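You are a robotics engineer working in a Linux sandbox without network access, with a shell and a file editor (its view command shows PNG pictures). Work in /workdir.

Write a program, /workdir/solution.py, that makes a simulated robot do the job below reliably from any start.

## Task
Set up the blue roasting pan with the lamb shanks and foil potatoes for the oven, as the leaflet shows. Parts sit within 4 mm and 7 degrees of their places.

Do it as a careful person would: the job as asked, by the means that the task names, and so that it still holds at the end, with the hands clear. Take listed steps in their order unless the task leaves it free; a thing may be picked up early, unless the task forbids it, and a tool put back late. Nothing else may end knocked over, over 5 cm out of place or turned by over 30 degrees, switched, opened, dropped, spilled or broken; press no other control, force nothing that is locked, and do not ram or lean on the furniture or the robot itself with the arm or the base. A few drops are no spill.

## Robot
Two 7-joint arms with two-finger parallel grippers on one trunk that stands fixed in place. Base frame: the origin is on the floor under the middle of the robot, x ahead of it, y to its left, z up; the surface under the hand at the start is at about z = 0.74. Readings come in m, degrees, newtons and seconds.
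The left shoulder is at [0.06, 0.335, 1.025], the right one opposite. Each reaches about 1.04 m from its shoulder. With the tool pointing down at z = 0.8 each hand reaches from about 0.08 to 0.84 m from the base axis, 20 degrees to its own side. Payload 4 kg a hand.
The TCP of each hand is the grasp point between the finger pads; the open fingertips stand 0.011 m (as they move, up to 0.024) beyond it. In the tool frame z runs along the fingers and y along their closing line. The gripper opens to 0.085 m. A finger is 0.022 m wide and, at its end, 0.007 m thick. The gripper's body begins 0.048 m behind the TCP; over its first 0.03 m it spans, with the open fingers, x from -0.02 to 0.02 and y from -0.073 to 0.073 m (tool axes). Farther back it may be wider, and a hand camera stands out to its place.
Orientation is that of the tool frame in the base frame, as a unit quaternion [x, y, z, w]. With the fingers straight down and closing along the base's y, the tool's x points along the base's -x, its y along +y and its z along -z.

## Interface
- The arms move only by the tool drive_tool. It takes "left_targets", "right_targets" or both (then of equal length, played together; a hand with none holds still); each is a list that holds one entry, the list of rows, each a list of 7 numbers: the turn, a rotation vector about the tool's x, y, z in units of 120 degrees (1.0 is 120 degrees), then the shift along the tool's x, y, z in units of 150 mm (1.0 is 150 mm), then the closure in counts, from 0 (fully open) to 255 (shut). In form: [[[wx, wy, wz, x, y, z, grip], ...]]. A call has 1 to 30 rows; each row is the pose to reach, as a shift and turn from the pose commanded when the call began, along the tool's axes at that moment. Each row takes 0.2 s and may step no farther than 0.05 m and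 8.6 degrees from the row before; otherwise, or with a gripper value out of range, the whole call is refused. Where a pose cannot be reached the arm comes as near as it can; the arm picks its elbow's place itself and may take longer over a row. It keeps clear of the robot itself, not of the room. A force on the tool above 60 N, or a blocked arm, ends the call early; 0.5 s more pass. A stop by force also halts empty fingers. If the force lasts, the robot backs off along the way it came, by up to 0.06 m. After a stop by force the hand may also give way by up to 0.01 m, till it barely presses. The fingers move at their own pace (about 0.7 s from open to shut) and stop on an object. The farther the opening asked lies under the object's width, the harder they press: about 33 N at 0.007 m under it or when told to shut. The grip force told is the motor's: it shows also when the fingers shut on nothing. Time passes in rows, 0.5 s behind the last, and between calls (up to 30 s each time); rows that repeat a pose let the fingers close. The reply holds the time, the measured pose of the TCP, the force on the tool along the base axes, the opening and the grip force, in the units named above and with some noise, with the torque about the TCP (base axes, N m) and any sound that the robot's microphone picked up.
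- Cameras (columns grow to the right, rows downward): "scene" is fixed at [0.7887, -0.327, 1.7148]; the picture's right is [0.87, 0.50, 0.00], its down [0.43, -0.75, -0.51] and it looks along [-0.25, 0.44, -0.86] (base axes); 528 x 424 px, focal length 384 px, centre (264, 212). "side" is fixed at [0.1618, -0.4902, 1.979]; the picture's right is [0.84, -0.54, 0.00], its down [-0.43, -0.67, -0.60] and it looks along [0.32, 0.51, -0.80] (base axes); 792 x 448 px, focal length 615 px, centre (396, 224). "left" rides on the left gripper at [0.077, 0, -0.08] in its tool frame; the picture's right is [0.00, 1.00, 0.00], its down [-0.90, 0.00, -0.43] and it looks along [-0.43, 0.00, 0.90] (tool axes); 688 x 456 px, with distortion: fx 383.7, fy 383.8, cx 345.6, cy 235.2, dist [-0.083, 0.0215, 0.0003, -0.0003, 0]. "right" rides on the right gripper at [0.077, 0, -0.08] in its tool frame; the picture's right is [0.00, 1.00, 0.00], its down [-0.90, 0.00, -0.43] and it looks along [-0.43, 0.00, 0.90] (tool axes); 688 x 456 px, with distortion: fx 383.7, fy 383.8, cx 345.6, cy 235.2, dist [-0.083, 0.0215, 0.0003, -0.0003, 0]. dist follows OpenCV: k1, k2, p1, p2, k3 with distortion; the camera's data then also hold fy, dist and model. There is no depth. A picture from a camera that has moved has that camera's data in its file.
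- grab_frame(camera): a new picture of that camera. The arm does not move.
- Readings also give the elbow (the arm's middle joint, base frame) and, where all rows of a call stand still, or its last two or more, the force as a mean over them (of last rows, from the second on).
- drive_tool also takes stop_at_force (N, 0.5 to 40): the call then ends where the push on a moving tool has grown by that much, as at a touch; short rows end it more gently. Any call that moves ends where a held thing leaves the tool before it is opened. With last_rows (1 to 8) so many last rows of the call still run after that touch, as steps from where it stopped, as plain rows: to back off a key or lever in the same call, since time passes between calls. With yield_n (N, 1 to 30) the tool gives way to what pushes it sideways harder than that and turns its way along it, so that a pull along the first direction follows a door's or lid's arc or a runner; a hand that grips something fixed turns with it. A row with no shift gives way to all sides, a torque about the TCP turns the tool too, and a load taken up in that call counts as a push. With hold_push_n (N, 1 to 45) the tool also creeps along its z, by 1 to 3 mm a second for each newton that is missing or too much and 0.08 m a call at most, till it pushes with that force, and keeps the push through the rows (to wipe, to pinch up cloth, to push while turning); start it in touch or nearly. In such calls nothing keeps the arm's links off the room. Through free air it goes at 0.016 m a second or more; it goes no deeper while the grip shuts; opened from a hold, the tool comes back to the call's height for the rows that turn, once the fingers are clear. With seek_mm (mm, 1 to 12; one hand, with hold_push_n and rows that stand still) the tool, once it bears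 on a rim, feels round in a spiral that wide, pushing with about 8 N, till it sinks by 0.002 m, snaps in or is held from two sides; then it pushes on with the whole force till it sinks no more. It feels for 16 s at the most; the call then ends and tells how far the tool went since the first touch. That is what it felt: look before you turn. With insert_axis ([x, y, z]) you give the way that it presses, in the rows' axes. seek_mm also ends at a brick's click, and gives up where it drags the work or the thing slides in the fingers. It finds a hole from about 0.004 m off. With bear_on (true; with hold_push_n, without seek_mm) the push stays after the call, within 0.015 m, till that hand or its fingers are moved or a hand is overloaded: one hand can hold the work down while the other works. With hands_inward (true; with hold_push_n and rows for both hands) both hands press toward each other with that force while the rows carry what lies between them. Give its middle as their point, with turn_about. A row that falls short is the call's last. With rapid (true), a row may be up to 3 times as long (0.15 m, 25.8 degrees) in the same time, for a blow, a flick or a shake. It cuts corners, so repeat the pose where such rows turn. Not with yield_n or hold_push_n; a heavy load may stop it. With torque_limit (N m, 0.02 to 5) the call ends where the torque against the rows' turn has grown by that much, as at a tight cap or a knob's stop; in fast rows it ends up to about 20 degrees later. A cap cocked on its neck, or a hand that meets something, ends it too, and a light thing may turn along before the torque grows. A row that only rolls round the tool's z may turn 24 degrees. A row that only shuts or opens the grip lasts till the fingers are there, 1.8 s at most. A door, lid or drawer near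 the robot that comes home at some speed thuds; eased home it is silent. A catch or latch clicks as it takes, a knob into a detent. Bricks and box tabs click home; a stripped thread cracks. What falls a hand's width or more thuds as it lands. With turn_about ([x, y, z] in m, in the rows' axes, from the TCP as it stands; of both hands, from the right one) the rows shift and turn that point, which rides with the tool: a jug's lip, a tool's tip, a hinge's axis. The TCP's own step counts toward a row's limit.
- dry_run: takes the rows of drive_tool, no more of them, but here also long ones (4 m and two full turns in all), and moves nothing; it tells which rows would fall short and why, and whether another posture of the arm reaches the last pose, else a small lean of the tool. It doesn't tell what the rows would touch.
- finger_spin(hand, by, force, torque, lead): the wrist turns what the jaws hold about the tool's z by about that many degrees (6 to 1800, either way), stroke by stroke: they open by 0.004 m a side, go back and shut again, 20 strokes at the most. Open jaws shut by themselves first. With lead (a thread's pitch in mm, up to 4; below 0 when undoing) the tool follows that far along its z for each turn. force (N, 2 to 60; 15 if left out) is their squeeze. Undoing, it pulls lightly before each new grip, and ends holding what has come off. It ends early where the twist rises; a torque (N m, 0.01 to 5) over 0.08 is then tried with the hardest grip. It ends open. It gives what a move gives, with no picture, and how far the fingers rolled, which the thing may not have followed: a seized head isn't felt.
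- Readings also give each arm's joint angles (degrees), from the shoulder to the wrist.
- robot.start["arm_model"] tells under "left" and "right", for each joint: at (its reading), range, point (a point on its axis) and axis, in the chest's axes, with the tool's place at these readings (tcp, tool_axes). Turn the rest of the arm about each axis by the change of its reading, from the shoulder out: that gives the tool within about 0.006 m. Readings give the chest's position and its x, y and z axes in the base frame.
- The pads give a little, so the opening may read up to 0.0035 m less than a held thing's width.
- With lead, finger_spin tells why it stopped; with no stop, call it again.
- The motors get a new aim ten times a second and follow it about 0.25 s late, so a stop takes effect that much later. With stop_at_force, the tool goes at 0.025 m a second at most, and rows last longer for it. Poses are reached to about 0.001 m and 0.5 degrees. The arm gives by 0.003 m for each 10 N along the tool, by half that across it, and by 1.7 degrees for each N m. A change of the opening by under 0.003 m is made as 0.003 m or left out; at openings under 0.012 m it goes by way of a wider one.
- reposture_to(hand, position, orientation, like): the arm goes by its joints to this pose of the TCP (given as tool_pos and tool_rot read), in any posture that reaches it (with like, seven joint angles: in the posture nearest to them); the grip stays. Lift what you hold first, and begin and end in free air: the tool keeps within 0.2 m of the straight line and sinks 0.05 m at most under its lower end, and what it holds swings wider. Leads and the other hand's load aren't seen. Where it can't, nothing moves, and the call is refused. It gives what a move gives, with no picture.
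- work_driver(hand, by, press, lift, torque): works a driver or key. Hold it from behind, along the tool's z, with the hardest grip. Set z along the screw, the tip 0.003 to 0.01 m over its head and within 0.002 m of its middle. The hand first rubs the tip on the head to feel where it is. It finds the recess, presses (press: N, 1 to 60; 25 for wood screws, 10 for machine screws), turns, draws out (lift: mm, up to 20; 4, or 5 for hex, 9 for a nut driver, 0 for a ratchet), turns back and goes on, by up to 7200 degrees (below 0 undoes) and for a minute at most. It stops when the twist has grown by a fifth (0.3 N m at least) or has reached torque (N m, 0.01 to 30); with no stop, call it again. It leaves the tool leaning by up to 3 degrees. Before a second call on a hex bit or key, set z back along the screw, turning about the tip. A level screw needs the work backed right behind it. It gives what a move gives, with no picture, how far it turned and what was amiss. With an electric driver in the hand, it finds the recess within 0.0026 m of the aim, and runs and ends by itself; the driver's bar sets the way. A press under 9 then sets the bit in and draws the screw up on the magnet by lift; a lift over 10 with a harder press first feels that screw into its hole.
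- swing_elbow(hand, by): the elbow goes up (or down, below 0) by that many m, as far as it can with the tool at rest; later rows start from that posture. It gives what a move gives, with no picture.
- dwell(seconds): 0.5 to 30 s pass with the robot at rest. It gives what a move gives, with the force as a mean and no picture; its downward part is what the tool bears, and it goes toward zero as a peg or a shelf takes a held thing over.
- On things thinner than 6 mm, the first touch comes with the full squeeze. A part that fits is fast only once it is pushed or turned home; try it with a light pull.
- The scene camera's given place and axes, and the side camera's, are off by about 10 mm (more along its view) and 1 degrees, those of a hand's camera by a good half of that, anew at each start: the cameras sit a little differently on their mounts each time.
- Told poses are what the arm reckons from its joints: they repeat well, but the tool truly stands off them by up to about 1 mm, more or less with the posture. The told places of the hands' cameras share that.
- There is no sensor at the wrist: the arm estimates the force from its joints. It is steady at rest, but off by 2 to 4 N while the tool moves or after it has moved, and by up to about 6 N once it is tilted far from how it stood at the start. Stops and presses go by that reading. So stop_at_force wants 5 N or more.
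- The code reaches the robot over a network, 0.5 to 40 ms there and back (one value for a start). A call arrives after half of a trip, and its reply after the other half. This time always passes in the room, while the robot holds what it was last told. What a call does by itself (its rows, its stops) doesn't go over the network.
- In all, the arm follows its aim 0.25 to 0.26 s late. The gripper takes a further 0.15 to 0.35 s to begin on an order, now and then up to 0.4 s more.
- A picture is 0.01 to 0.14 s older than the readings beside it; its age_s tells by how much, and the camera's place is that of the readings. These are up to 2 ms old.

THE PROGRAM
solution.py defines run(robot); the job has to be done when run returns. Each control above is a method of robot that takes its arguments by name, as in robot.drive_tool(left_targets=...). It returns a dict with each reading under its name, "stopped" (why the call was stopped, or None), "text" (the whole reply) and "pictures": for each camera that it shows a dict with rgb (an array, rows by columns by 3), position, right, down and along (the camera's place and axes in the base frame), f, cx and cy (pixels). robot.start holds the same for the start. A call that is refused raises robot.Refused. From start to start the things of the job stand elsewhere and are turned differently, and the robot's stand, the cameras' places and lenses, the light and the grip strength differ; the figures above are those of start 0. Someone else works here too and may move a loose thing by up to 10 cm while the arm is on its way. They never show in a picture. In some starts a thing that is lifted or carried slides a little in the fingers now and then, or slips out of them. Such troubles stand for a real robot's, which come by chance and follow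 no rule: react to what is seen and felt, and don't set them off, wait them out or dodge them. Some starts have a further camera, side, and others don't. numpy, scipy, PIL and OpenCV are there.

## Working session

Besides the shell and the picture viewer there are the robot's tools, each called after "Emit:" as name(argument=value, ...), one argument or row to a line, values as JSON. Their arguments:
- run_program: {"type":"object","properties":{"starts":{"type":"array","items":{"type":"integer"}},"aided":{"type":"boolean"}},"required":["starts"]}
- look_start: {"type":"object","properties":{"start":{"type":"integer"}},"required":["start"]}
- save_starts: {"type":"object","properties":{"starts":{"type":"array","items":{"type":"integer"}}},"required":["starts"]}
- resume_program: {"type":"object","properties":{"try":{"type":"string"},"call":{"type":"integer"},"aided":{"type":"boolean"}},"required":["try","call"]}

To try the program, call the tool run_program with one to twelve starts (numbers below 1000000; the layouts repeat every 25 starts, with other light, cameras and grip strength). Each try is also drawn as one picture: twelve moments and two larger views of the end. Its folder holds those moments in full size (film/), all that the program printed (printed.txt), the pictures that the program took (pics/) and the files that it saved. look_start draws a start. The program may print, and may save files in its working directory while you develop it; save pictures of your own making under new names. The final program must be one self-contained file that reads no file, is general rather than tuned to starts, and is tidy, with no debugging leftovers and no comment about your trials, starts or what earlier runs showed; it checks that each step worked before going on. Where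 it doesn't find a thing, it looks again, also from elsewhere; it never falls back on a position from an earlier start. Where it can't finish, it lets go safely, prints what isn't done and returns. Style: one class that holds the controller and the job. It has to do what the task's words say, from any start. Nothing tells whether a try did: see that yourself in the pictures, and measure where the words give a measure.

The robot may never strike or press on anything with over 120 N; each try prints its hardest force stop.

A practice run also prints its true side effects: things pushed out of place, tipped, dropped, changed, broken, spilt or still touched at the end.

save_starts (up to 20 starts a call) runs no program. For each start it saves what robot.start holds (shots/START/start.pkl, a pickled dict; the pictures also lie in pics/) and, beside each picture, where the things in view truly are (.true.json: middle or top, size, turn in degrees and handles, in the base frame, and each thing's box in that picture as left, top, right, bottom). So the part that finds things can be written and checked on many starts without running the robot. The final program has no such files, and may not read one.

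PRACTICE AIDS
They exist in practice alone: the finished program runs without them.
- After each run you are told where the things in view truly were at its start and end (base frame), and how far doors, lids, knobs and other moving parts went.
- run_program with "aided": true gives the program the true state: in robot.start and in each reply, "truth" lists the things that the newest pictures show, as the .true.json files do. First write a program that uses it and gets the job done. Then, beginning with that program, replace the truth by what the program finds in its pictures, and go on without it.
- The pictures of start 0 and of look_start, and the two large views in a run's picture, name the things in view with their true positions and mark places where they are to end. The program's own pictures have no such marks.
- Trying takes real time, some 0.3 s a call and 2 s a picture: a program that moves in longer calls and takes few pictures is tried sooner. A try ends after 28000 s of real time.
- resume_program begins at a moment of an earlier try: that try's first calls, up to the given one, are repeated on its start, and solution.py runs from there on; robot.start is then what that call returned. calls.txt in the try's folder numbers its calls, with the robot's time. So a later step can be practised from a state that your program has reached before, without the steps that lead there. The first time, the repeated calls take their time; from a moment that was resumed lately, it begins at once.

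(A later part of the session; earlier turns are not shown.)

```bash
cd /workdir; ls; wc -l src/*.py; cat build.sh; cat src/p1_geometry.py
```

```text
build.sh
dev
pics
runs
shots
solution.py
src
start0
view
  182 src/aided1.py
  237 src/p1_geometry.py
  202 src/p2_shapes.py
  152 src/p3_vision.py
  132 src/p4_maps.py
  619 src/p5_job.py
 1524 total
#!/bin/bash
# build.sh            -> final program;  build.sh dev [extra.py] -> with tracing
cd /workdir; cat src/p[1-5]_*.py > solution.py
if [ "$1" = dev ]; then cat dev/trace.py $2 >> solution.py; fi
python3 -c "import ast;ast.parse(open('solution.py').read())" && wc -l solution.py
"""Sets up the roasting pan as the leaflet shows: divider, bone rest, rack, two shanks, four potatoes.

The left arm does the work and measures with its hand camera, which it first calibrates on the pan.
Every thing is modelled as a few convex solids. These serve to fit its outline in the pictures, to
tell what it hides, and to keep the hand clear of it. Lengths are in metres and angles in degrees;
the shapes are written in millimetres.
"""
import functools
import itertools
import math
from types import SimpleNamespace as Record

import cv2
import numpy as np
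from scipy.spatial import ConvexHull
from scipy.spatial.transform import Rotation

MM = 0.001
TABLE = 0.74
PAN_FLOOR = 5 * MM
RACK_FLOOR = 4 * MM
BOARD = 10 * MM
WALL_GAP = 13 * MM
SHOULDER = np.array([0.06, 0.335, 1.025])
WRIST = 0.3095
REACH = (0.3, 0.722)
OPEN = 0.0855
HOVER = 0.055
CARRY = 0.08
CELL = 2 * MM
LIKELY = 0.72
UP = np.array([0.0, 0.0, 1.0])
DOWN = np.diag([1.0, -1.0, -1.0, 1.0])
LENS = np.array([0.077, 0.0, -0.08])
GAZE = np.array([-0.43, 0.0, 0.903])
FIRST_LOOKS = ((0.58, 0.36), (0.62, 0.42), (0.62, 0.2), (0.5, 0.45), (0.5, 0.05))
SURVEY = ((-0.02, 0.22), (-0.26, 0.2), (-0.26, -0.26), (0.08, -0.3))
WIDER_SURVEY = ((0.12, -0.45), (-0.2, -0.5), (-0.33, -0.1), (-0.33, 0.3), (0.08, 0.28), (0.05, 0))
PAN_QUARTERS = ((0.04, -0.1), (-0.04, -0.1), (-0.04, 0.08), (0.04, 0.08))

inverse = np.linalg.inv
norm = np.linalg.norm


# ---------------------------------------------------------------- geometry

def frame(position=(0, 0, 0), yaw=0.0, pitch=0.0, roll=0.0):
    pose = np.eye(4)
    pose[:3, :3] = Rotation.from_euler("ZYX", [yaw, pitch, roll], degrees=True).as_matrix()
    pose[:3, 3] = position
    return pose


def apply(pose, points):
    return np.asarray(points) @ pose[:3, :3].T + pose[:3, 3]


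def moved_to(pose, position):
    pose = pose.copy()
    pose[:3, 3] = position
    return pose


def shifted(pose, shift):
    return moved_to(pose, pose[:3, 3] + shift)


def raised(pose, height):
    return shifted(pose, [0, 0, height])


def nudged(pose, change):
    """The pose after a shift (three numbers) and a yaw, pitch and roll, all in its own axes."""
    return pose @ frame(change[:3], *change[3:])


def nudged_level(pose, change):
    """The same, in level axes that have the pose's heading."""
    return nudged(levelled(pose), change) @ inverse(levelled(pose)) @ pose


def apart(first, second):
    """The level distance between two poses."""
    return norm(first[:2, 3] - second[:2, 3])


def wrap(angle, period=360.0):
    return (angle + period / 2) % period - period / 2


def heading(vector):
    return math.degrees(math.atan2(vector[1], vector[0]))


def towards(angle):
    return np.array([math.cos(math.radians(angle)), math.sin(math.radians(angle)), 0.0])


def between(first, second):
    return math.degrees(math.acos(np.clip(first @ second, -1, 1)))


def solid(vertices):
    """A convex solid, with its corners and its bounding planes."""
    hull = ConvexHull(np.asarray(vertices, float) * MM)
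    corners = hull.points[hull.vertices]
    planes = np.unique(hull.equations.round(6), axis=0)
    middle = corners.mean(axis=0)
    return Record(corners=corners, planes=planes, middle=middle, radius=norm(corners - middle, axis=1).max())


def box(xs, ys, zs):
    return solid(list(itertools.product(xs, ys, zs)))


def lathe(profile, squash=1.0, sides=24):
    """A solid turned about x from (x, radius) pairs."""
    angles = np.arange(sides) * 2 * math.pi / sides
    return solid([(x, r * math.cos(a), squash * r * math.sin(a)) for x, r in profile for a in angles])


def placed(pose, solids):
    result = []
    for piece in solids:
        normals = piece.planes[:, :3] @ pose[:3, :3].T
        planes = np.c_[normals, piece.planes[:, 3] - normals @ pose[:3, 3]]
        result.append(Record(corners=apply(pose, piece.corners), planes=planes,
                             middle=apply(pose, piece.middle), radius=piece.radius))
    return result


def gap(points, solids, enough=0.03):
    """The least distance from the points to the solids, below zero where they overlap."""
    least, low, high = enough, points.min(axis=0) - enough, points.max(axis=0) + enough
    for piece in solids:
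        if (piece.middle + piece.radius > low).all() and (piece.middle - piece.radius < high).all():
            inside = (points > piece.corners.min(axis=0) - least) & (points < piece.corners.max(axis=0) + least)
            near = points[inside.all(axis=1)]
            least = (near @ piece.planes[:, :3].T + piece.planes[:, 3]).max(axis=1).min(initial=least)
    return least


def hidden(points, eye, solids, swell=-0.4 * MM):
    """Which of the points are hidden from the eye by solids that are swollen by so much."""
    result = np.zeros(len(points), bool)
    rays = (points - eye) / norm(points - eye, axis=1, keepdims=True)
    for piece in solids:
        aside = norm(piece.middle - eye) ** 2 - (rays @ (piece.middle - eye)) ** 2
        near = np.flatnonzero(aside < (piece.radius + 2 * abs(swell)) ** 2)
        here = points[near] @ piece.planes[:, :3].T + piece.planes[:, 3] - swell
        slope = piece.planes[:, :3] @ eye + piece.planes[:, 3] - swell - here
        crossing = -here / np.where(np.abs(slope) < 1e-12, 1e-12, slope)
        enters = np.where(slope <= -1e-12, crossing, 0).max(axis=1, initial=0)
        leaves = np.where(slope > -1e-12, crossing, 1).min(axis=1, initial=1)
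        result[near] |= enters < leaves
    return result


def surface(solids, spacing):
    """The corners of the solids, and points that cover their faces at about this spacing."""
    points = []
    for piece in solids:
        for triangle in piece.corners[ConvexHull(piece.corners).simplices]:
            count = math.ceil(norm(triangle - np.roll(triangle, 1, axis=0), axis=1).max() / spacing)
            shares = [(i, j, count - i - j) for i in range(count + 1) for j in range(count + 1 - i)]
            points.append(np.array(shares) / count @ triangle)
    points = np.vstack([piece.corners for piece in solids] + points)
    return points[np.unique((points / spacing).round(), axis=0, return_index=True)[1]]


def tilt(pose):
    return between(pose[:3, 2], UP)


def levelled(pose):
    return frame(pose[:3, 3], heading(pose[:3, 0]))


# ---------------------------------------------------------------- the arm
# A stance is a pose of the tool as six numbers: its position, its yaw, and its tip's lean along x and y.

def pose_of(stance):
    leaning = frame(stance[:3])
    leaning[:3, :3] = Rotation.from_rotvec([stance[5], -stance[4], 0], degrees=True).as_matrix()
    return leaning @ frame(yaw=stance[3]) @ DOWN


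def stance_of(pose, near=0.0):
    """The stance of a pose, with the yaw that is nearest to the given one."""
    lean = between(pose[:3, 2], -UP) * towards(heading(pose[:3, 2]))[:2]
    yaw = -heading(pose_of([0, 0, 0, 0, *lean])[:3, :3].T @ pose[:3, 0])
    return np.array([*pose[:3, 3], near + wrap(yaw - near), *lean])


def bearing(position):
    return heading(position[:3] - SHOULDER)


def stretch(pose):
    return norm(apply(pose, [0, 0, -WRIST]) - SHOULDER)


def reachable(pose, slack=0.0):
    leans_out = pose[:3, 2] @ towards(bearing(pose[:3, 3]))
    off_trunk = norm(apply(pose, [0, 0, -WRIST])[:2]) > 0.27
    return REACH[0] < stretch(pose) < REACH[1] + slack and leans_out > -0.27 and pose[2, 2] < -0.5 and off_trunk


def eased(stance):
    """The stance, leant outward by a few degrees if it is just beyond reach."""
    excess = np.clip(stretch(pose_of(stance)) - REACH[1], 0, 0.03)
    return stance + np.r_[0, 0, 0, 0, math.degrees(excess / WRIST) * towards(bearing(stance))[:2]]


def aimed_at(target, distance, yaw, lean):
    """The pose of the tool from which its camera looks at the target."""
    pose = pose_of([0, 0, 0, yaw, *lean])
    return moved_to(pose, target - apply(pose, LENS + distance * GAZE))


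def approach(pose):
    return [pose @ frame([0, 0, -back]) for back in (0, 0.012, 0.025, HOVER)]


def path_through(stances, step):
    """The stances from the first to the last, in steps that one row may take."""
    path = []
    for start, end in zip(stances, stances[1:]):
        change = end - start
        rows = max(norm(change[:3]) / step, (abs(change[3]) + norm(change[4:])) / 7.5)
        path += list(np.linspace(start, end, math.ceil(rows - 0.01) + 1)[1:])
    return path or [stances[-1]]


def fingertip(opening):
    """How far the fingertips stand beyond the TCP."""
    return math.sqrt(0.05715 ** 2 - (opening / 2 - 0.0055) ** 2) - 0.0329
```

```bash
cd /workdir; cat src/p2*.py
```

```text
# ---------------------------------------------------------------- shapes

def finger_solids(opening):
    half, tip = opening / 2 / MM, fingertip(opening) / MM
    pad = [(0, 0), (7.5, 0), (13, 14), (13, 38), (0, 38)]
    link = [(half + 3, tip - 38), (half + 14, tip - 30), (half + 33, tip - 42), (half + 33, tip - 50),
            (70, -78), (70, -90), (5, -90), (5, -70)]
    solids = []
    for side in (-1, 1):
        solids.append(solid([(x, side * (half + y), tip - z) for x in (-11, 11) for y, z in pad]))
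        solids.append(solid([(x, side * y, z) for x in (-19, 19) for y, z in link]))
    return solids


HAND_BODY = (placed(frame(pitch=90), [lathe([(75, 40), (90, 47), (360, 47)], sides=12)])
             + [box((-53, 0), (-30, 30), (-116, -80)), box((0, 100), (-16, 16), (-110, -76)),
                box((0, 85), (-46, 46), (-165, -130))])


@functools.cache
def hand_points(opening):
    fingers = finger_solids(opening)
    return np.vstack([surface(fingers[::2], 3 * MM), surface(fingers[1::2], 7 * MM), surface(HAND_BODY, 18 * MM)])


def crowding(poses, opening, solids):
    """A cost that rises as the hand comes nearer to the solids, and is infinite where it would meet them."""
    least = np.inf
    for pose in poses:
        least = min(least, gap(apply(pose, hand_points(opening)), solids, 0.015))
        if least < -0.4 * MM:
            return np.inf
    return 60 * math.exp(-least / (2.5 * MM))


def rounded_rectangle(half_x, half_y, radius, zs):
    angles = np.radians(np.arange(0, 91, 22.5))
    return solid([(sx * (half_x - radius + radius * math.cos(a)), sy * (half_y - radius + radius * math.sin(a)), z)
                  for sx in (-1, 1) for sy in (-1, 1) for a in angles for z in zs])


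PAN_LINING = rounded_rectangle(95.5, 139.5, 3, (-0.1, 0))
PAN_WALLS = ([box((103 * s, 107 * s), (-150, 150), (-5, 47)) for s in (-1, 1)]
             + [box((-107, 107), (146 * s, 150 * s), (-5, 47)) for s in (-1, 1)])


def lid(xs, ys, z):
    return box(xs, ys, (z - 0.1, z))


TEETH = ((-58, -44), (-22, 22), (44, 58))
POTATO = lathe([(40 * math.cos(a), 0.1 + 26 * math.sin(a) ** 0.85) for a in np.linspace(0, math.pi, 17)], 24 / 26)
MEAT = lathe([(-80.5, 12), (-79, 23), (-75, 27), (-67, 29), (-54, 29.5), (-31, 29), (-14, 26.5), (1, 21.3), (30, 9.8)])
BONE = [lathe([(23, 8.6), (65, 8.6)]), lathe([(51, 6), (72, 13.2), (76, 13.2), (78.5, 9)])]
KNOB = placed(frame(pitch=-90), [lathe([(20, 8.7), (28, 8.7)]), lathe([(-24, 5), (20, 5)])])


def spread_over(xs, ys):
    return np.array(list(itertools.product(xs, ys)), float) * MM


def bar_stencil(half_x, half_y, margin):
    """Points within a rectangle, beside it and beyond its ends."""
    xs, ys = np.linspace(3 - half_x, half_x - 3, 13), np.linspace(2.5 - half_y, half_y - 2.5, 5)
    beside = [side * (half_y + margin * k) for side in (-1, 1) for k in (1, 2, 3)]
    return Record(twofold=True, zones=[(1, spread_over(xs, ys)), (-1.2, spread_over(xs, beside)),
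                                       (-0.4, spread_over([-half_x - margin, half_x + margin], ys))])


def round_stencil(profile, margin, twofold):
    """Points within an outline that is given by (x, half width) pairs, and round it."""
    xs = np.linspace(profile[0][0], profile[-1][0], 13)
    halves = np.interp(xs, *zip(*profile))
    inside = [(x, half * share) for x, half in zip(xs, halves) for share in (-1, -0.5, 0, 0.5, 1)]
    around = [(x, side * (half + margin)) for x, half in zip(xs, halves) for side in (-1, 1)]
    around += [(x, y) for x in (xs[0] - margin, xs[-1] + margin) for y in (-12, -6, 0, 6, 12)]
    return Record(twofold=twofold, zones=[(1, np.array(inside) * MM), (-1, np.array(around) * MM)])


def ring_of(half_x, half_y):
    along = np.linspace(-0.9, 0.9, 9)
    return np.vstack([spread_over(along * half_x, [-half_y, half_y]), spread_over([-half_x, half_x], along * half_y)])


def grips(point, width, depth, openings, rolls=(0,), turns=(0,), pitches=(0, -10, 10, -20, 20, -30, 30), cost=0):
    """Ways to hold a thing at a point, as poses of the tool in its frame, with the fingertips so deep beyond."""
    reach_in = DOWN @ frame([0, 0, depth * MM - fingertip(width * MM)])
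    return [Record(pose=frame(np.array(point) * MM, turn) @ frame(roll=roll) @ frame(pitch=pitch) @ reach_in,
                   point=point, width=width * MM, openings=[opening * MM for opening in openings],
                   cost=cost + 0.8 * abs(roll) + 0.4 * abs(pitch))
            for turn, roll, pitch in itertools.product(turns, rolls, pitches)]


def on_its_side(roll, height, solids, half_length, foot):
    """How a thin part lies when it has fallen over. Its foot is given by its half width, bottom and top.

    Fingertips that press on the upper edge of the foot and draw it down in an arc stand the part up again.
    """
    half, bottom, top = foot
    pivot, lip, peak = apply(frame(roll=roll), [[0, -half, bottom], [0, half, top], [0, half, bottom]])
    angles = np.radians(np.linspace(heading((lip - pivot)[1:]), 20, 16))
    arc = norm(lip - pivot) * MM * np.c_[0 * angles, np.cos(angles), np.sin(np.minimum(angles, math.pi / 2))]
    presses = [grip for x in (0, -25, 25)
               for grip in grips((x, lip[1] + 8.5, peak[2]), 30, -3, (30,), turns=(90, -90), pitches=(0,), cost=abs(x))]
    for press in presses:
        press.pose = frame(roll=-roll) @ press.pose
    return Record(roll=roll, height=height * MM, level=(height + 1) * MM, edges=solids,
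                  stencil=bar_stencil(half_length, 21.5, 4), arc=arc - arc[0], presses=presses)


def foot_grips(foot, xs):
    """Ways to pinch the upper edge of the foot of a part that lies on its side."""
    half, bottom, top = foot
    return [grip for x in xs for turn in (0, 180)
            for grip in grips((x, half, (bottom + top) / 2), top - bottom, half - 3.3, (22, 14), (turn - 90,), (turn,),
                              cost=abs(x) - 60)]


DIVIDER = [box((-101, 101), (-1.3, 1.3), (-22, 22)), box((-80, 80), (-8, 8), (-22, -20))]
DIVIDER_FOOT = (8, -22, -20)
REST = ([box((-58, 58), (-12, 12), (-21, -16)), box((-58, 58), (-1.5, 1.5), (-21, -3))]
        + [box(xs, (-1.5, 1.5), (-3, 21)) for xs in TEETH])
REST_FOOT = (12, -21, -16)
SHANK_ROLLS = (0, 10, -10, 20, -20, 25, -25, 30)
BONE_GRIPS = grips((41, 0, 0), 17, 7, (34, 26), (0, 20, -20, 30, -30, 40, -40), (0, 180), (0, -15, 15, -30, 30))


def oval(half_x, half_y, count):
    return np.array([towards(angle)[:2] for angle in np.arange(count) * 360 / count]) * [half_x * MM, half_y * MM]


RIM_STENCIL = Record(twofold=True, zones=[(0.7, oval(20, 8, 12)), (-1, oval(37, 23, 24)), (0.7, oval(44, 29, 24))])
PAN_FRAME = np.c_[ring_of(14.5, 60.5) + [46 * MM, 76 * MM], np.full(36, 4 * MM)]
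BLUE_RIM = np.array([1.5, 0, -1.5])
DARK_RIM = np.array([-0.6, -0.6, -0.6])

# edges: the solids whose outlines show; height: of the middle; level: of the stencil; spread, tumbled: how far
# the pose may be off (mm, degrees) if it lies flat and if not; match: the least agreement of a true outline;
# fitted: whether its seat holds it in place; side: how it lies if it can fall over.
KINDS = {
    "rack": Record(
        solids=[box((-97, 97), (-67, 67), (-28, -16))] + KNOB, edges=[lid((-97, 97), (-67, 67), -16), KNOB[0]],
        height=28 * MM, colour="grey", level=12 * MM, stencil=bar_stencil(95, 65, 6),
        spread=(5, 5, 2, 4, 0, 0), tumbled=(8, 8, 14, 4, 10, 10), match=0.7, fitted=True, side=None,
        grips=grips((0, 0, 20), 17.6, 12, (40,), turns=range(-90, 90, 15), pitches=range(0, -56, -5))),
    "shank": Record(
        solids=[MEAT] + BONE, edges=[MEAT] + BONE, height=29 * MM, colour="meat", level=33 * MM,
        stencil=round_stencil([(-75, 20), (-32, 24), (0, 17), (24, 7)], 12, False),
        spread=(5, 5, 5, 5, 2, 0), tumbled=(8, 8, 12, 6, 12, 0), match=0.48, fitted=False, side=None,
        grips=grips((-14, 0, 0), 55, 4, (72, 60), SHANK_ROLLS, (0, 180))
        + grips((-4, 0, 0), 52, 4, (70, 56), SHANK_ROLLS, (0, 180), cost=8)
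        + grips((4, 0, 0), 46, 4, (62, 51), SHANK_ROLLS, (0, 180), cost=60)),
    "potato": Record(
        solids=[POTATO], edges=[POTATO], height=24 * MM, colour="grey", level=30 * MM,
        stencil=round_stencil([(-31, 5), (-22, 14), (0, 18), (22, 14), (31, 5)], 11, True),
        spread=(4, 4, 3, 5, 0, 0), tumbled=(5, 5, 10, 8, 10, 0), match=0.45, fitted=False, side=None,
        grips=grips((0, 0, 0), 51, 4, (68, 60, 55), (0, 10, -10, 20, -20))
        + grips((0, 0, 0), 79, 3, (85,), (0, 5, -5, 10, -10), (90,), cost=80)),
    "rest": Record(
        solids=REST, edges=[lid((-58, 58), (-12.1, 12.1), -15)] + [lid(xs, (-1.3, 1.3), 21) for xs in TEETH],
        height=21 * MM, colour="grey", level=5 * MM, stencil=bar_stencil(58, 12, 4),
        spread=(5, 5, 2, 5, 0, 0), tumbled=(6, 6, 12, 5, 12, 14), match=0.62, fitted=True,
        side=on_its_side(105.8, 7.2, REST, 58, REST_FOOT),
        grips=grips((0, 0, 0), 3.5, -1, (20, 13)) + foot_grips(REST_FOOT, (0, -30, 30))),
    "divider": Record(
        solids=DIVIDER, edges=[lid((-101, 101), (-1.2, 1.2), 22), lid((-80, 80), (-8, 8), -20)],
        height=22 * MM, colour="grey", level=2 * MM, stencil=bar_stencil(80, 8, 4),
        spread=(5, 5, 2, 4, 0, 0), tumbled=(6, 6, 14, 4, 10, 14), match=0.62, fitted=True,
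        side=on_its_side(99, 4.75, DIVIDER, 101, DIVIDER_FOOT),
        grips=[grip for x in (0, -35, 35) for grip in grips((x, 0, 0), 2.8, 6, (20, 13), cost=abs(x))]
        + foot_grips(DIVIDER_FOOT, (0, -35, 35))),
}

# The leaflet's steps in their order: a kind, its place over the middle of the pan's floor (mm), its yaw.
SEATS = [("divider", (0, 0, 22), 0), ("rest", (46, 76, 21), 90), ("rack", (0, -77, 28), 0),
         ("shank", (0, 109, 29), 0), ("shank", (0, 43, 29), 0),
         ("potato", (48, -110, 28), 0), ("potato", (-48, -110, 28), 0),
         ("potato", (48, -44, 28), 0), ("potato", (-48, -44, 28), 0)]


def posture_of(kind, pose):
    """Upright or on its side, whichever is nearer."""
    return kind.side if kind.side and tilt(pose) > 50 else kind


def resting(kind, pose, floor):
    """The pose in which a thing comes to lie on a level floor at this height."""
    posture = posture_of(kind, pose)
    roll = 0 if posture is kind else math.copysign(posture.roll, pose[2, 1])
    return frame([*pose[:2, 3], floor + posture.height], heading(pose[:3, 0]), 0, roll)


def askew(kind, pose):
    """How far a thing is from lying flat."""
    return between(pose[2, :3], resting(kind, pose, 0)[2, :3])


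def steadied(kind, pose):
    """The pose set flat, unless it is clearly askew."""
    return pose if askew(kind, pose) > 4 else moved_to(resting(kind, pose, 0), pose[:3, 3])
```

```bash
cd /workdir; cat src/p3*.py src/p4*.py
```

```text
# ---------------------------------------------------------------- pictures

def develop(shot, tool, opening):
    """A picture of the hand camera, with what is needed to measure in it."""
    told = np.eye(4)
    told[:3, :3] = Rotation.from_matrix(np.array([shot["right"], shot["down"], shot["along"]]).T).as_matrix()
    told[:3, 3] = apply(tool, LENS)
    return Record(rgb=cv2.GaussianBlur(np.asarray(shot["rgb"], np.float32), (0, 0), 0.9), told=told, pose=told,
                  focal=np.array([shot["f"], shot.get("fy", shot["f"])]), centre=np.array([shot["cx"], shot["cy"]]),
                  dist=np.array(shot.get("dist", np.zeros(5)), float), fingers=placed(tool, finger_solids(opening)))


def pixels(picture, points):
    """Where points given in the camera's frame lie in the picture."""
    flat = np.clip(points[:, :2] / np.maximum(points[:, 2:], 1e-3), -1.5, 1.5)
    k1, k2, p1, p2, k3 = picture.dist
    x, y = flat.T
    r = x * x + y * y
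    gain = 1 + r * (k1 + r * (k2 + r * k3))
    bent = np.c_[x * gain + 2 * p1 * x * y + p2 * (r + 2 * x * x), y * gain + p1 * (r + 2 * y * y) + 2 * p2 * x * y]
    return bent * picture.focal + picture.centre


def within(picture, spots, border=4):
    height, width = picture.rgb.shape[:2]
    return ((spots >= border) & (spots <= [width - 1 - border, height - 1 - border])).all(axis=-1)


def shows(picture, point, border=25):
    spot = pixels(picture, apply(inverse(picture.pose), point[None]))
    return within(picture, spot, border)[0] and not hidden(point[None], picture.pose[:3, 3], picture.fingers, 3 * MM)[0]


def sample(image, spots):
    spots = spots.astype(np.float32)
    return cv2.remap(image, spots[..., 0], spots[..., 1], cv2.INTER_LINEAR, borderMode=cv2.BORDER_REPLICATE)


def outline(piece, to_camera, spacing):
    """Evenly spaced points on a solid's outline as the camera sees it, and the way the outline runs there."""
    seen = apply(to_camera, piece.corners)
    flat = seen[:, :2] / np.maximum(seen[:, 2:], 1e-3)
    ring = cv2.convexHull(flat.astype(np.float32), returnPoints=False).ravel()
    ring = np.append(ring, ring[0])
    lengths = norm(np.diff(flat[ring], axis=0), axis=1) * seen[ring[1:], 2].clip(0.02)
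    ends = np.r_[0, np.cumsum(lengths)]
    count = max(4, int(ends[-1] / spacing))
    marks = (np.arange(count) + 0.5) * ends[-1] / count
    sides = np.searchsorted(ends, marks) - 1
    runs = np.diff(piece.corners[ring], axis=0)[sides]
    points = piece.corners[ring[sides]] + runs * ((marks - ends[sides]) / lengths[sides])[:, None]
    return points, runs / norm(runs, axis=1, keepdims=True)


def edges_across(picture, spots, normals, reach, cue, count=6):
    """The strongest edges along each outward normal: their offsets in pixels and their weights from 0 to 1.

    A cue tells how the colour inside differs from that outside; without one any change counts.
    """
    offsets = np.arange(-reach - 2, reach + 3.0)
    line = spots[:, None] + offsets[:, None] * normals[:, None]
    aside = (normals[:, ::-1] * [1, -1])[:, None]
    strip = sum(sample(picture.rgb, line + aside * step) for step in (-2, 0, 2)) / 3
    change, level = strip[:, 2:] - strip[:, :-2], (strip[:, 2:] + strip[:, :-2]) / 2
    brightness = norm(level, axis=2) + 1e-6
    shading = (change * level).sum(axis=2) / brightness
    size = np.sqrt(shading ** 2 + 9 * np.maximum((change ** 2).sum(axis=2) - shading ** 2, 0))
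    if cue is not None:
        size = np.maximum(-change @ cue, 0)
    before, here, after = size[:, :-2], size[:, 1:-1], size[:, 2:]
    contrast = (here / (brightness[:, 1:-1] + 40)) ** 2
    weights = np.where((here > before) & (here >= after), contrast / (contrast + 0.08 ** 2), 0)
    spot = offsets[2:-2] + (0.5 * (before - after) / np.minimum(before - 2 * here + after, -1e-6)).clip(-1, 1)
    best = np.argsort(-weights, axis=1)[:, :count]
    return np.take_along_axis(spot, best, 1), np.take_along_axis(weights, best, 1)


def fit_outline(pictures, pieces, solids, to_camera, spread, reaches, blockers=(), swell=3 * MM, cue=None, rim=False):
    """Finds the unknowns that lay the outlines of the pieces on the edges in the pictures.

    to_camera(unknowns, picture) leads from the thing's frame to the camera's, spread is how far each
    unknown may be off, and reaches are the search widths of the passes in pixels. With rim, edges that lie
    in front of the thing's own solids are left out. The result holds the unknowns, how well the edges
    agree (0 to 1) and the share of the outline that was in view.
    """
    spread = np.asarray(spread, float)
    free = np.flatnonzero(spread)
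    random = np.random.default_rng(0)
    scaled = np.zeros(len(free))
    result = Record(unknowns=0 * spread, match=0.0, share=0.0)

    def unknowns(values):
        full = np.zeros(len(spread))
        full[free] = values * spread[free]
        return full

    for reach in reaches:
        slopes, offsets, weights, total = [], [], [], 0
        for picture in pictures:
            view = to_camera(unknowns(scaled), picture)
            points, runs = map(np.vstack, zip(*(outline(piece, view, 4 * MM) for piece in pieces)))
            lens = inverse(view)[:3, 3]
            showing = ~hidden(points + 0.3 * rim * (points - lens), lens, solids)
            total += showing.sum()
            spots, world, eye = pixels(picture, apply(view, points)), apply(picture.pose @ view, points), picture.pose[:3, 3]
            showing &= within(picture, spots) & ~hidden(world, eye, picture.fingers, swell) & ~hidden(world, eye, blockers)
            if not showing.any():
                continue
            points, runs, spots = points[showing], runs[showing], spots[showing]
            along = pixels(picture, apply(view, points + runs * MM)) - spots
            normals = along[:, ::-1] * [1, -1] / (norm(along, axis=1, keepdims=True) + 1e-9)
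            moves = [pixels(picture, apply(to_camera(unknowns(scaled + step), picture), points)) - spots
                     for step in 0.01 * np.eye(len(free))]
            slopes.append(100 * np.einsum("knd,nd->nk", moves, normals))
            found = edges_across(picture, spots, normals, reach, cue)
            offsets.append(found[0])
            weights.append(found[1])
        if sum(map(len, slopes)) < 12:
            return Record(unknowns=0 * spread, match=0.0, share=0.0)
        slopes, offsets, weights = np.vstack(slopes), np.vstack(offsets), np.vstack(weights)
        leverage = np.sqrt(np.einsum("nk,kl,nl->n", slopes, inverse(slopes.T @ slopes + np.eye(len(free))), slopes))
        votes = leverage / leverage.sum()

        def agreement(steps, width):
            misses = offsets.astype(np.float32) - (steps @ slopes.T).astype(np.float32)[..., None]
            return weights.astype(np.float32) * np.exp(-0.5 * np.minimum((misses / width) ** 2, 30))

        def merit(steps, width):
            return agreement(steps, width).max(axis=-1) @ votes - 0.004 * ((scaled + steps) ** 2).sum(axis=-1)

        def settle(step, widths):
            for width in widths:
                pull = agreement(step, width)
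                hold = pull.max(axis=1) / 4
                aim = (pull * offsets).sum(axis=1) / (pull.sum(axis=1) + 1e-9)
                step = np.linalg.solve(slopes.T * hold @ slopes + np.eye(len(free)), slopes.T @ (hold * aim) - scaled)
            return step

        stiffness = np.eye(len(free)) + slopes.T @ slopes / len(slopes) / (0.3 * reach) ** 2 * len(free)
        scatter = np.linalg.cholesky(inverse(stiffness))
        step = np.zeros(len(free))
        for size in (1.2, 0.5, 0.2):
            steps = step + size * np.r_[np.zeros((1, len(free))), random.normal(size=(400, len(free)))] @ scatter.T
            step = steps[np.argmax(merit(steps, max(1.2, 0.1 * size * reach)))]
        step = max(settle(step, np.geomspace(2, 1, 6)), settle(0 * step, np.geomspace(reach / 2, 1, 14)),
                   key=lambda step: merit(step, 1.5))
        scaled = scaled + step
        result = Record(unknowns=unknowns(scaled), match=agreement(step, 1.5).max(axis=1) @ votes,
                        share=len(slopes) / max(total, 1))
    return result


# ---------------------------------------------------------------- colour maps

def tones(rgb):
    """Lightness, warmth and greenness, as logarithms so that light and colour cast only shift them."""
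    red, green, blue = np.moveaxis(np.log(rgb + 10), -1, 0)
    return np.stack([(red + green + blue) / 3, red - blue, green - (red + blue) / 2], axis=-1)


def ramp(values, none, full):
    return np.clip((values - none) / (full - none), 0, 1)


def likeness(colour, tone):
    """How much tones, taken relative to the wooden top, are of the named colour (0 to 1)."""
    light, warm, green = np.moveaxis(tone, -1, 0)
    if colour == "blue":
        return ramp(warm, -0.58, -0.72)
    if colour == "grey":
        return ramp(warm, -0.28, -0.39) * ramp(warm, -0.72, -0.6) * ramp(light, -1.0, -0.7)
    if colour == "meat":
        return ramp(green, -0.06, -0.11) * ramp(green, -0.27, -0.21) * ramp(warm, -0.36, -0.24) * ramp(light, -0.15, -0.35)
    if colour == "bright":
        return ramp(light, -1.0, 0.7)
    if colour == "red":
        return ramp(green, -0.2, -0.26) * ramp(warm, -0.3, -0.1)
    return ramp(warm, -0.22, -0.14) * ramp(np.abs(green), 0.08, 0.05)


def tones_at(picture, points, blockers=()):
    """The tones at points of the room, NaN where the picture does not show them."""
    spots = pixels(picture, apply(inverse(picture.pose), points))
    shown = np.flatnonzero(within(picture, spots))
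    eye = picture.pose[:3, 3]
    shown = shown[~hidden(points[shown], eye, picture.fingers, 3 * MM) & ~hidden(points[shown], eye, blockers)]
    result = np.full((len(points), 3), np.nan, np.float32)
    columns, rows = spots[shown].round().astype(int).T
    result[shown] = tones(picture.rgb[rows, columns])
    return result


def known_mean(values, axis=None, least=0.0):
    """The mean of the values that are not NaN; NaN where no more than the share `least` of them is known."""
    known = np.isfinite(values)
    mean = np.where(known, values, 0).sum(axis=axis) / np.maximum(known.sum(axis=axis), 1)
    return np.where(known.mean(axis=axis) > least, mean, np.nan)


def colour_map(pictures, wood, colour, area, height, blockers=()):
    """A plan of a level area (x from, x to, y from, y to): how much each cell is of a colour."""
    xs, ys = np.arange(area[0], area[1], CELL), np.arange(area[2], area[3], CELL)
    points = np.stack(np.broadcast_arrays(xs[:, None], ys, height), axis=-1).reshape(-1, 3)
    views = [likeness(colour, tones_at(picture, points, blockers) - wood) for picture in pictures]
    cells = (known_mean(np.array(views), axis=0) + np.fmax.reduce(views)) / 2
    return Record(xs=xs, ys=ys, height=height, cells=cells.reshape(len(xs), len(ys)))


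def best_matches(plan, stencil, count):
    """The poses at which the plan is most nearly filled inside a stencil and empty round it, with their scores."""
    border = 120
    cells = np.pad(plan.cells, border, constant_values=np.nan)
    width = 2 * int(norm(stencil.zones[0][1], axis=1).min() / CELL) + 1
    near = cv2.dilate((plan.cells > 0.5).astype(np.uint8), np.ones((width, width), np.uint8))
    places = 2 * np.argwhere(near[::2, ::2])
    if not len(places):
        return []
    index = (places + border) @ [cells.shape[1], 1]
    yaws = np.arange(0, 180 if stencil.twofold else 360, 5)
    scores = np.zeros((len(yaws), len(places)))
    for row, yaw in zip(scores, yaws):
        for weight, points in stencil.zones:
            offsets = (points @ frame(yaw=yaw)[:2, :2].T / CELL).round().astype(int) @ [cells.shape[1], 1]
            row += weight * np.nan_to_num(known_mean(cells.ravel()[index[:, None] + offsets], 1, 0.4), nan=0.4)
    best, scores, found = scores.argmax(axis=0), scores.max(axis=0), []
    while len(found) < count and scores.max() > 0.25:
        k = scores.argmax()
        found.append((frame([plan.xs[places[k, 0]], plan.ys[places[k, 1]], plan.height], yaws[best[k]]), scores[k]))
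        scores[norm(places - places[k], axis=1) * CELL < 0.035] = 0
    return found


def pan_in(plan):
    """The rough pose of the pan in a plan of what is blue, or None if the largest patch has not its size."""
    blue = cv2.morphologyEx((plan.cells > 0.5).astype(np.uint8), cv2.MORPH_CLOSE, np.ones((5, 5), np.uint8))
    patches = cv2.findContours(blue, cv2.RETR_EXTERNAL, cv2.CHAIN_APPROX_NONE)[0]
    if not patches:
        return None
    corners = cv2.boxPoints(cv2.minAreaRect(max(patches, key=len)))[:, ::-1] * CELL + [plan.xs[0], plan.ys[0]]
    short, long = sorted(np.diff(corners[:3], axis=0), key=norm)
    if abs(norm(short) - 0.21) > 0.03 or abs(norm(long) - 0.34) > 0.04:
        return None
    return frame([*corners.mean(axis=0), TABLE + PAN_FLOOR], wrap(heading(short), 180))


def colour_share(picture, wood, kind, pose, blockers):
    """How much of the upper face of a thing at this pose has the colour that it should have."""
    posture = posture_of(kind, pose)
    face = posture.stencil.zones[0][1]
    face = np.c_[face, np.full(len(face), posture.level - posture.height)]
    points = apply(pose @ inverse(resting(kind, pose, 0)) @ levelled(resting(kind, pose, 0)), face)
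    if posture is kind and kind.side:
        blockers = blockers + placed(pose, kind.solids)
    return known_mean(likeness(kind.colour, tones_at(picture, points, blockers) - wood))


def end_of_top(pictures, wood, start, angle, width, length):
    """How far from a point the top ends, along a strip that runs at this angle."""
    steps = np.arange(0, length, CELL)
    across = np.linspace(-width / 2, width / 2, 41)[:, None] * towards(angle + 90)
    points = (start + steps[:, None, None] * towards(angle) + across).reshape(-1, 3)
    views = [tones_at(picture, points) - wood for picture in pictures]
    top = np.fmax.reduce([likeness(colour, view) for view in views for colour in ("wood", "red")])
    shares = np.nan_to_num(top).reshape(len(steps), -1).mean(axis=1)
    falls = [shares[k - 10:k].mean() - 2 * shares[k:k + 15].mean() for k in range(10, len(steps) - 1)]
    return steps[9 + np.argmax(falls)]


def fit_foil(picture, wood, pose):
    """The pose of a potato outside the pan, or None.

    Foil mirrors the top at its rim, so the outline hardly shows; the grey core within it does.
    """
    cells = spread_over(range(-50, 51), range(-34, 35))
    for halves in ((50, 34), (47, 31), (44, 28), (44, 28)):
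        window = cells[norm(cells / halves, axis=1) < MM]
        light, warm, _ = np.nan_to_num(tones_at(picture, apply(pose, np.c_[window, np.full(len(window), 8 * MM)])) - wood).T
        core = ramp(warm, -0.15, -0.3) * (light > -0.8) + 1e-6
        middle = core @ window / core.sum()
        (xx, xy), (_, yy) = (window - middle).T * core @ (window - middle) / core.sum()
        pose = nudged(pose, [*middle, 0, heading([xx - yy, 2 * xy]) / 2, 0, 0])
    return pose if 1700 < core.sum() < 3000 and 2.1 < xx / yy < 4.5 and norm(middle) < MM else None
```

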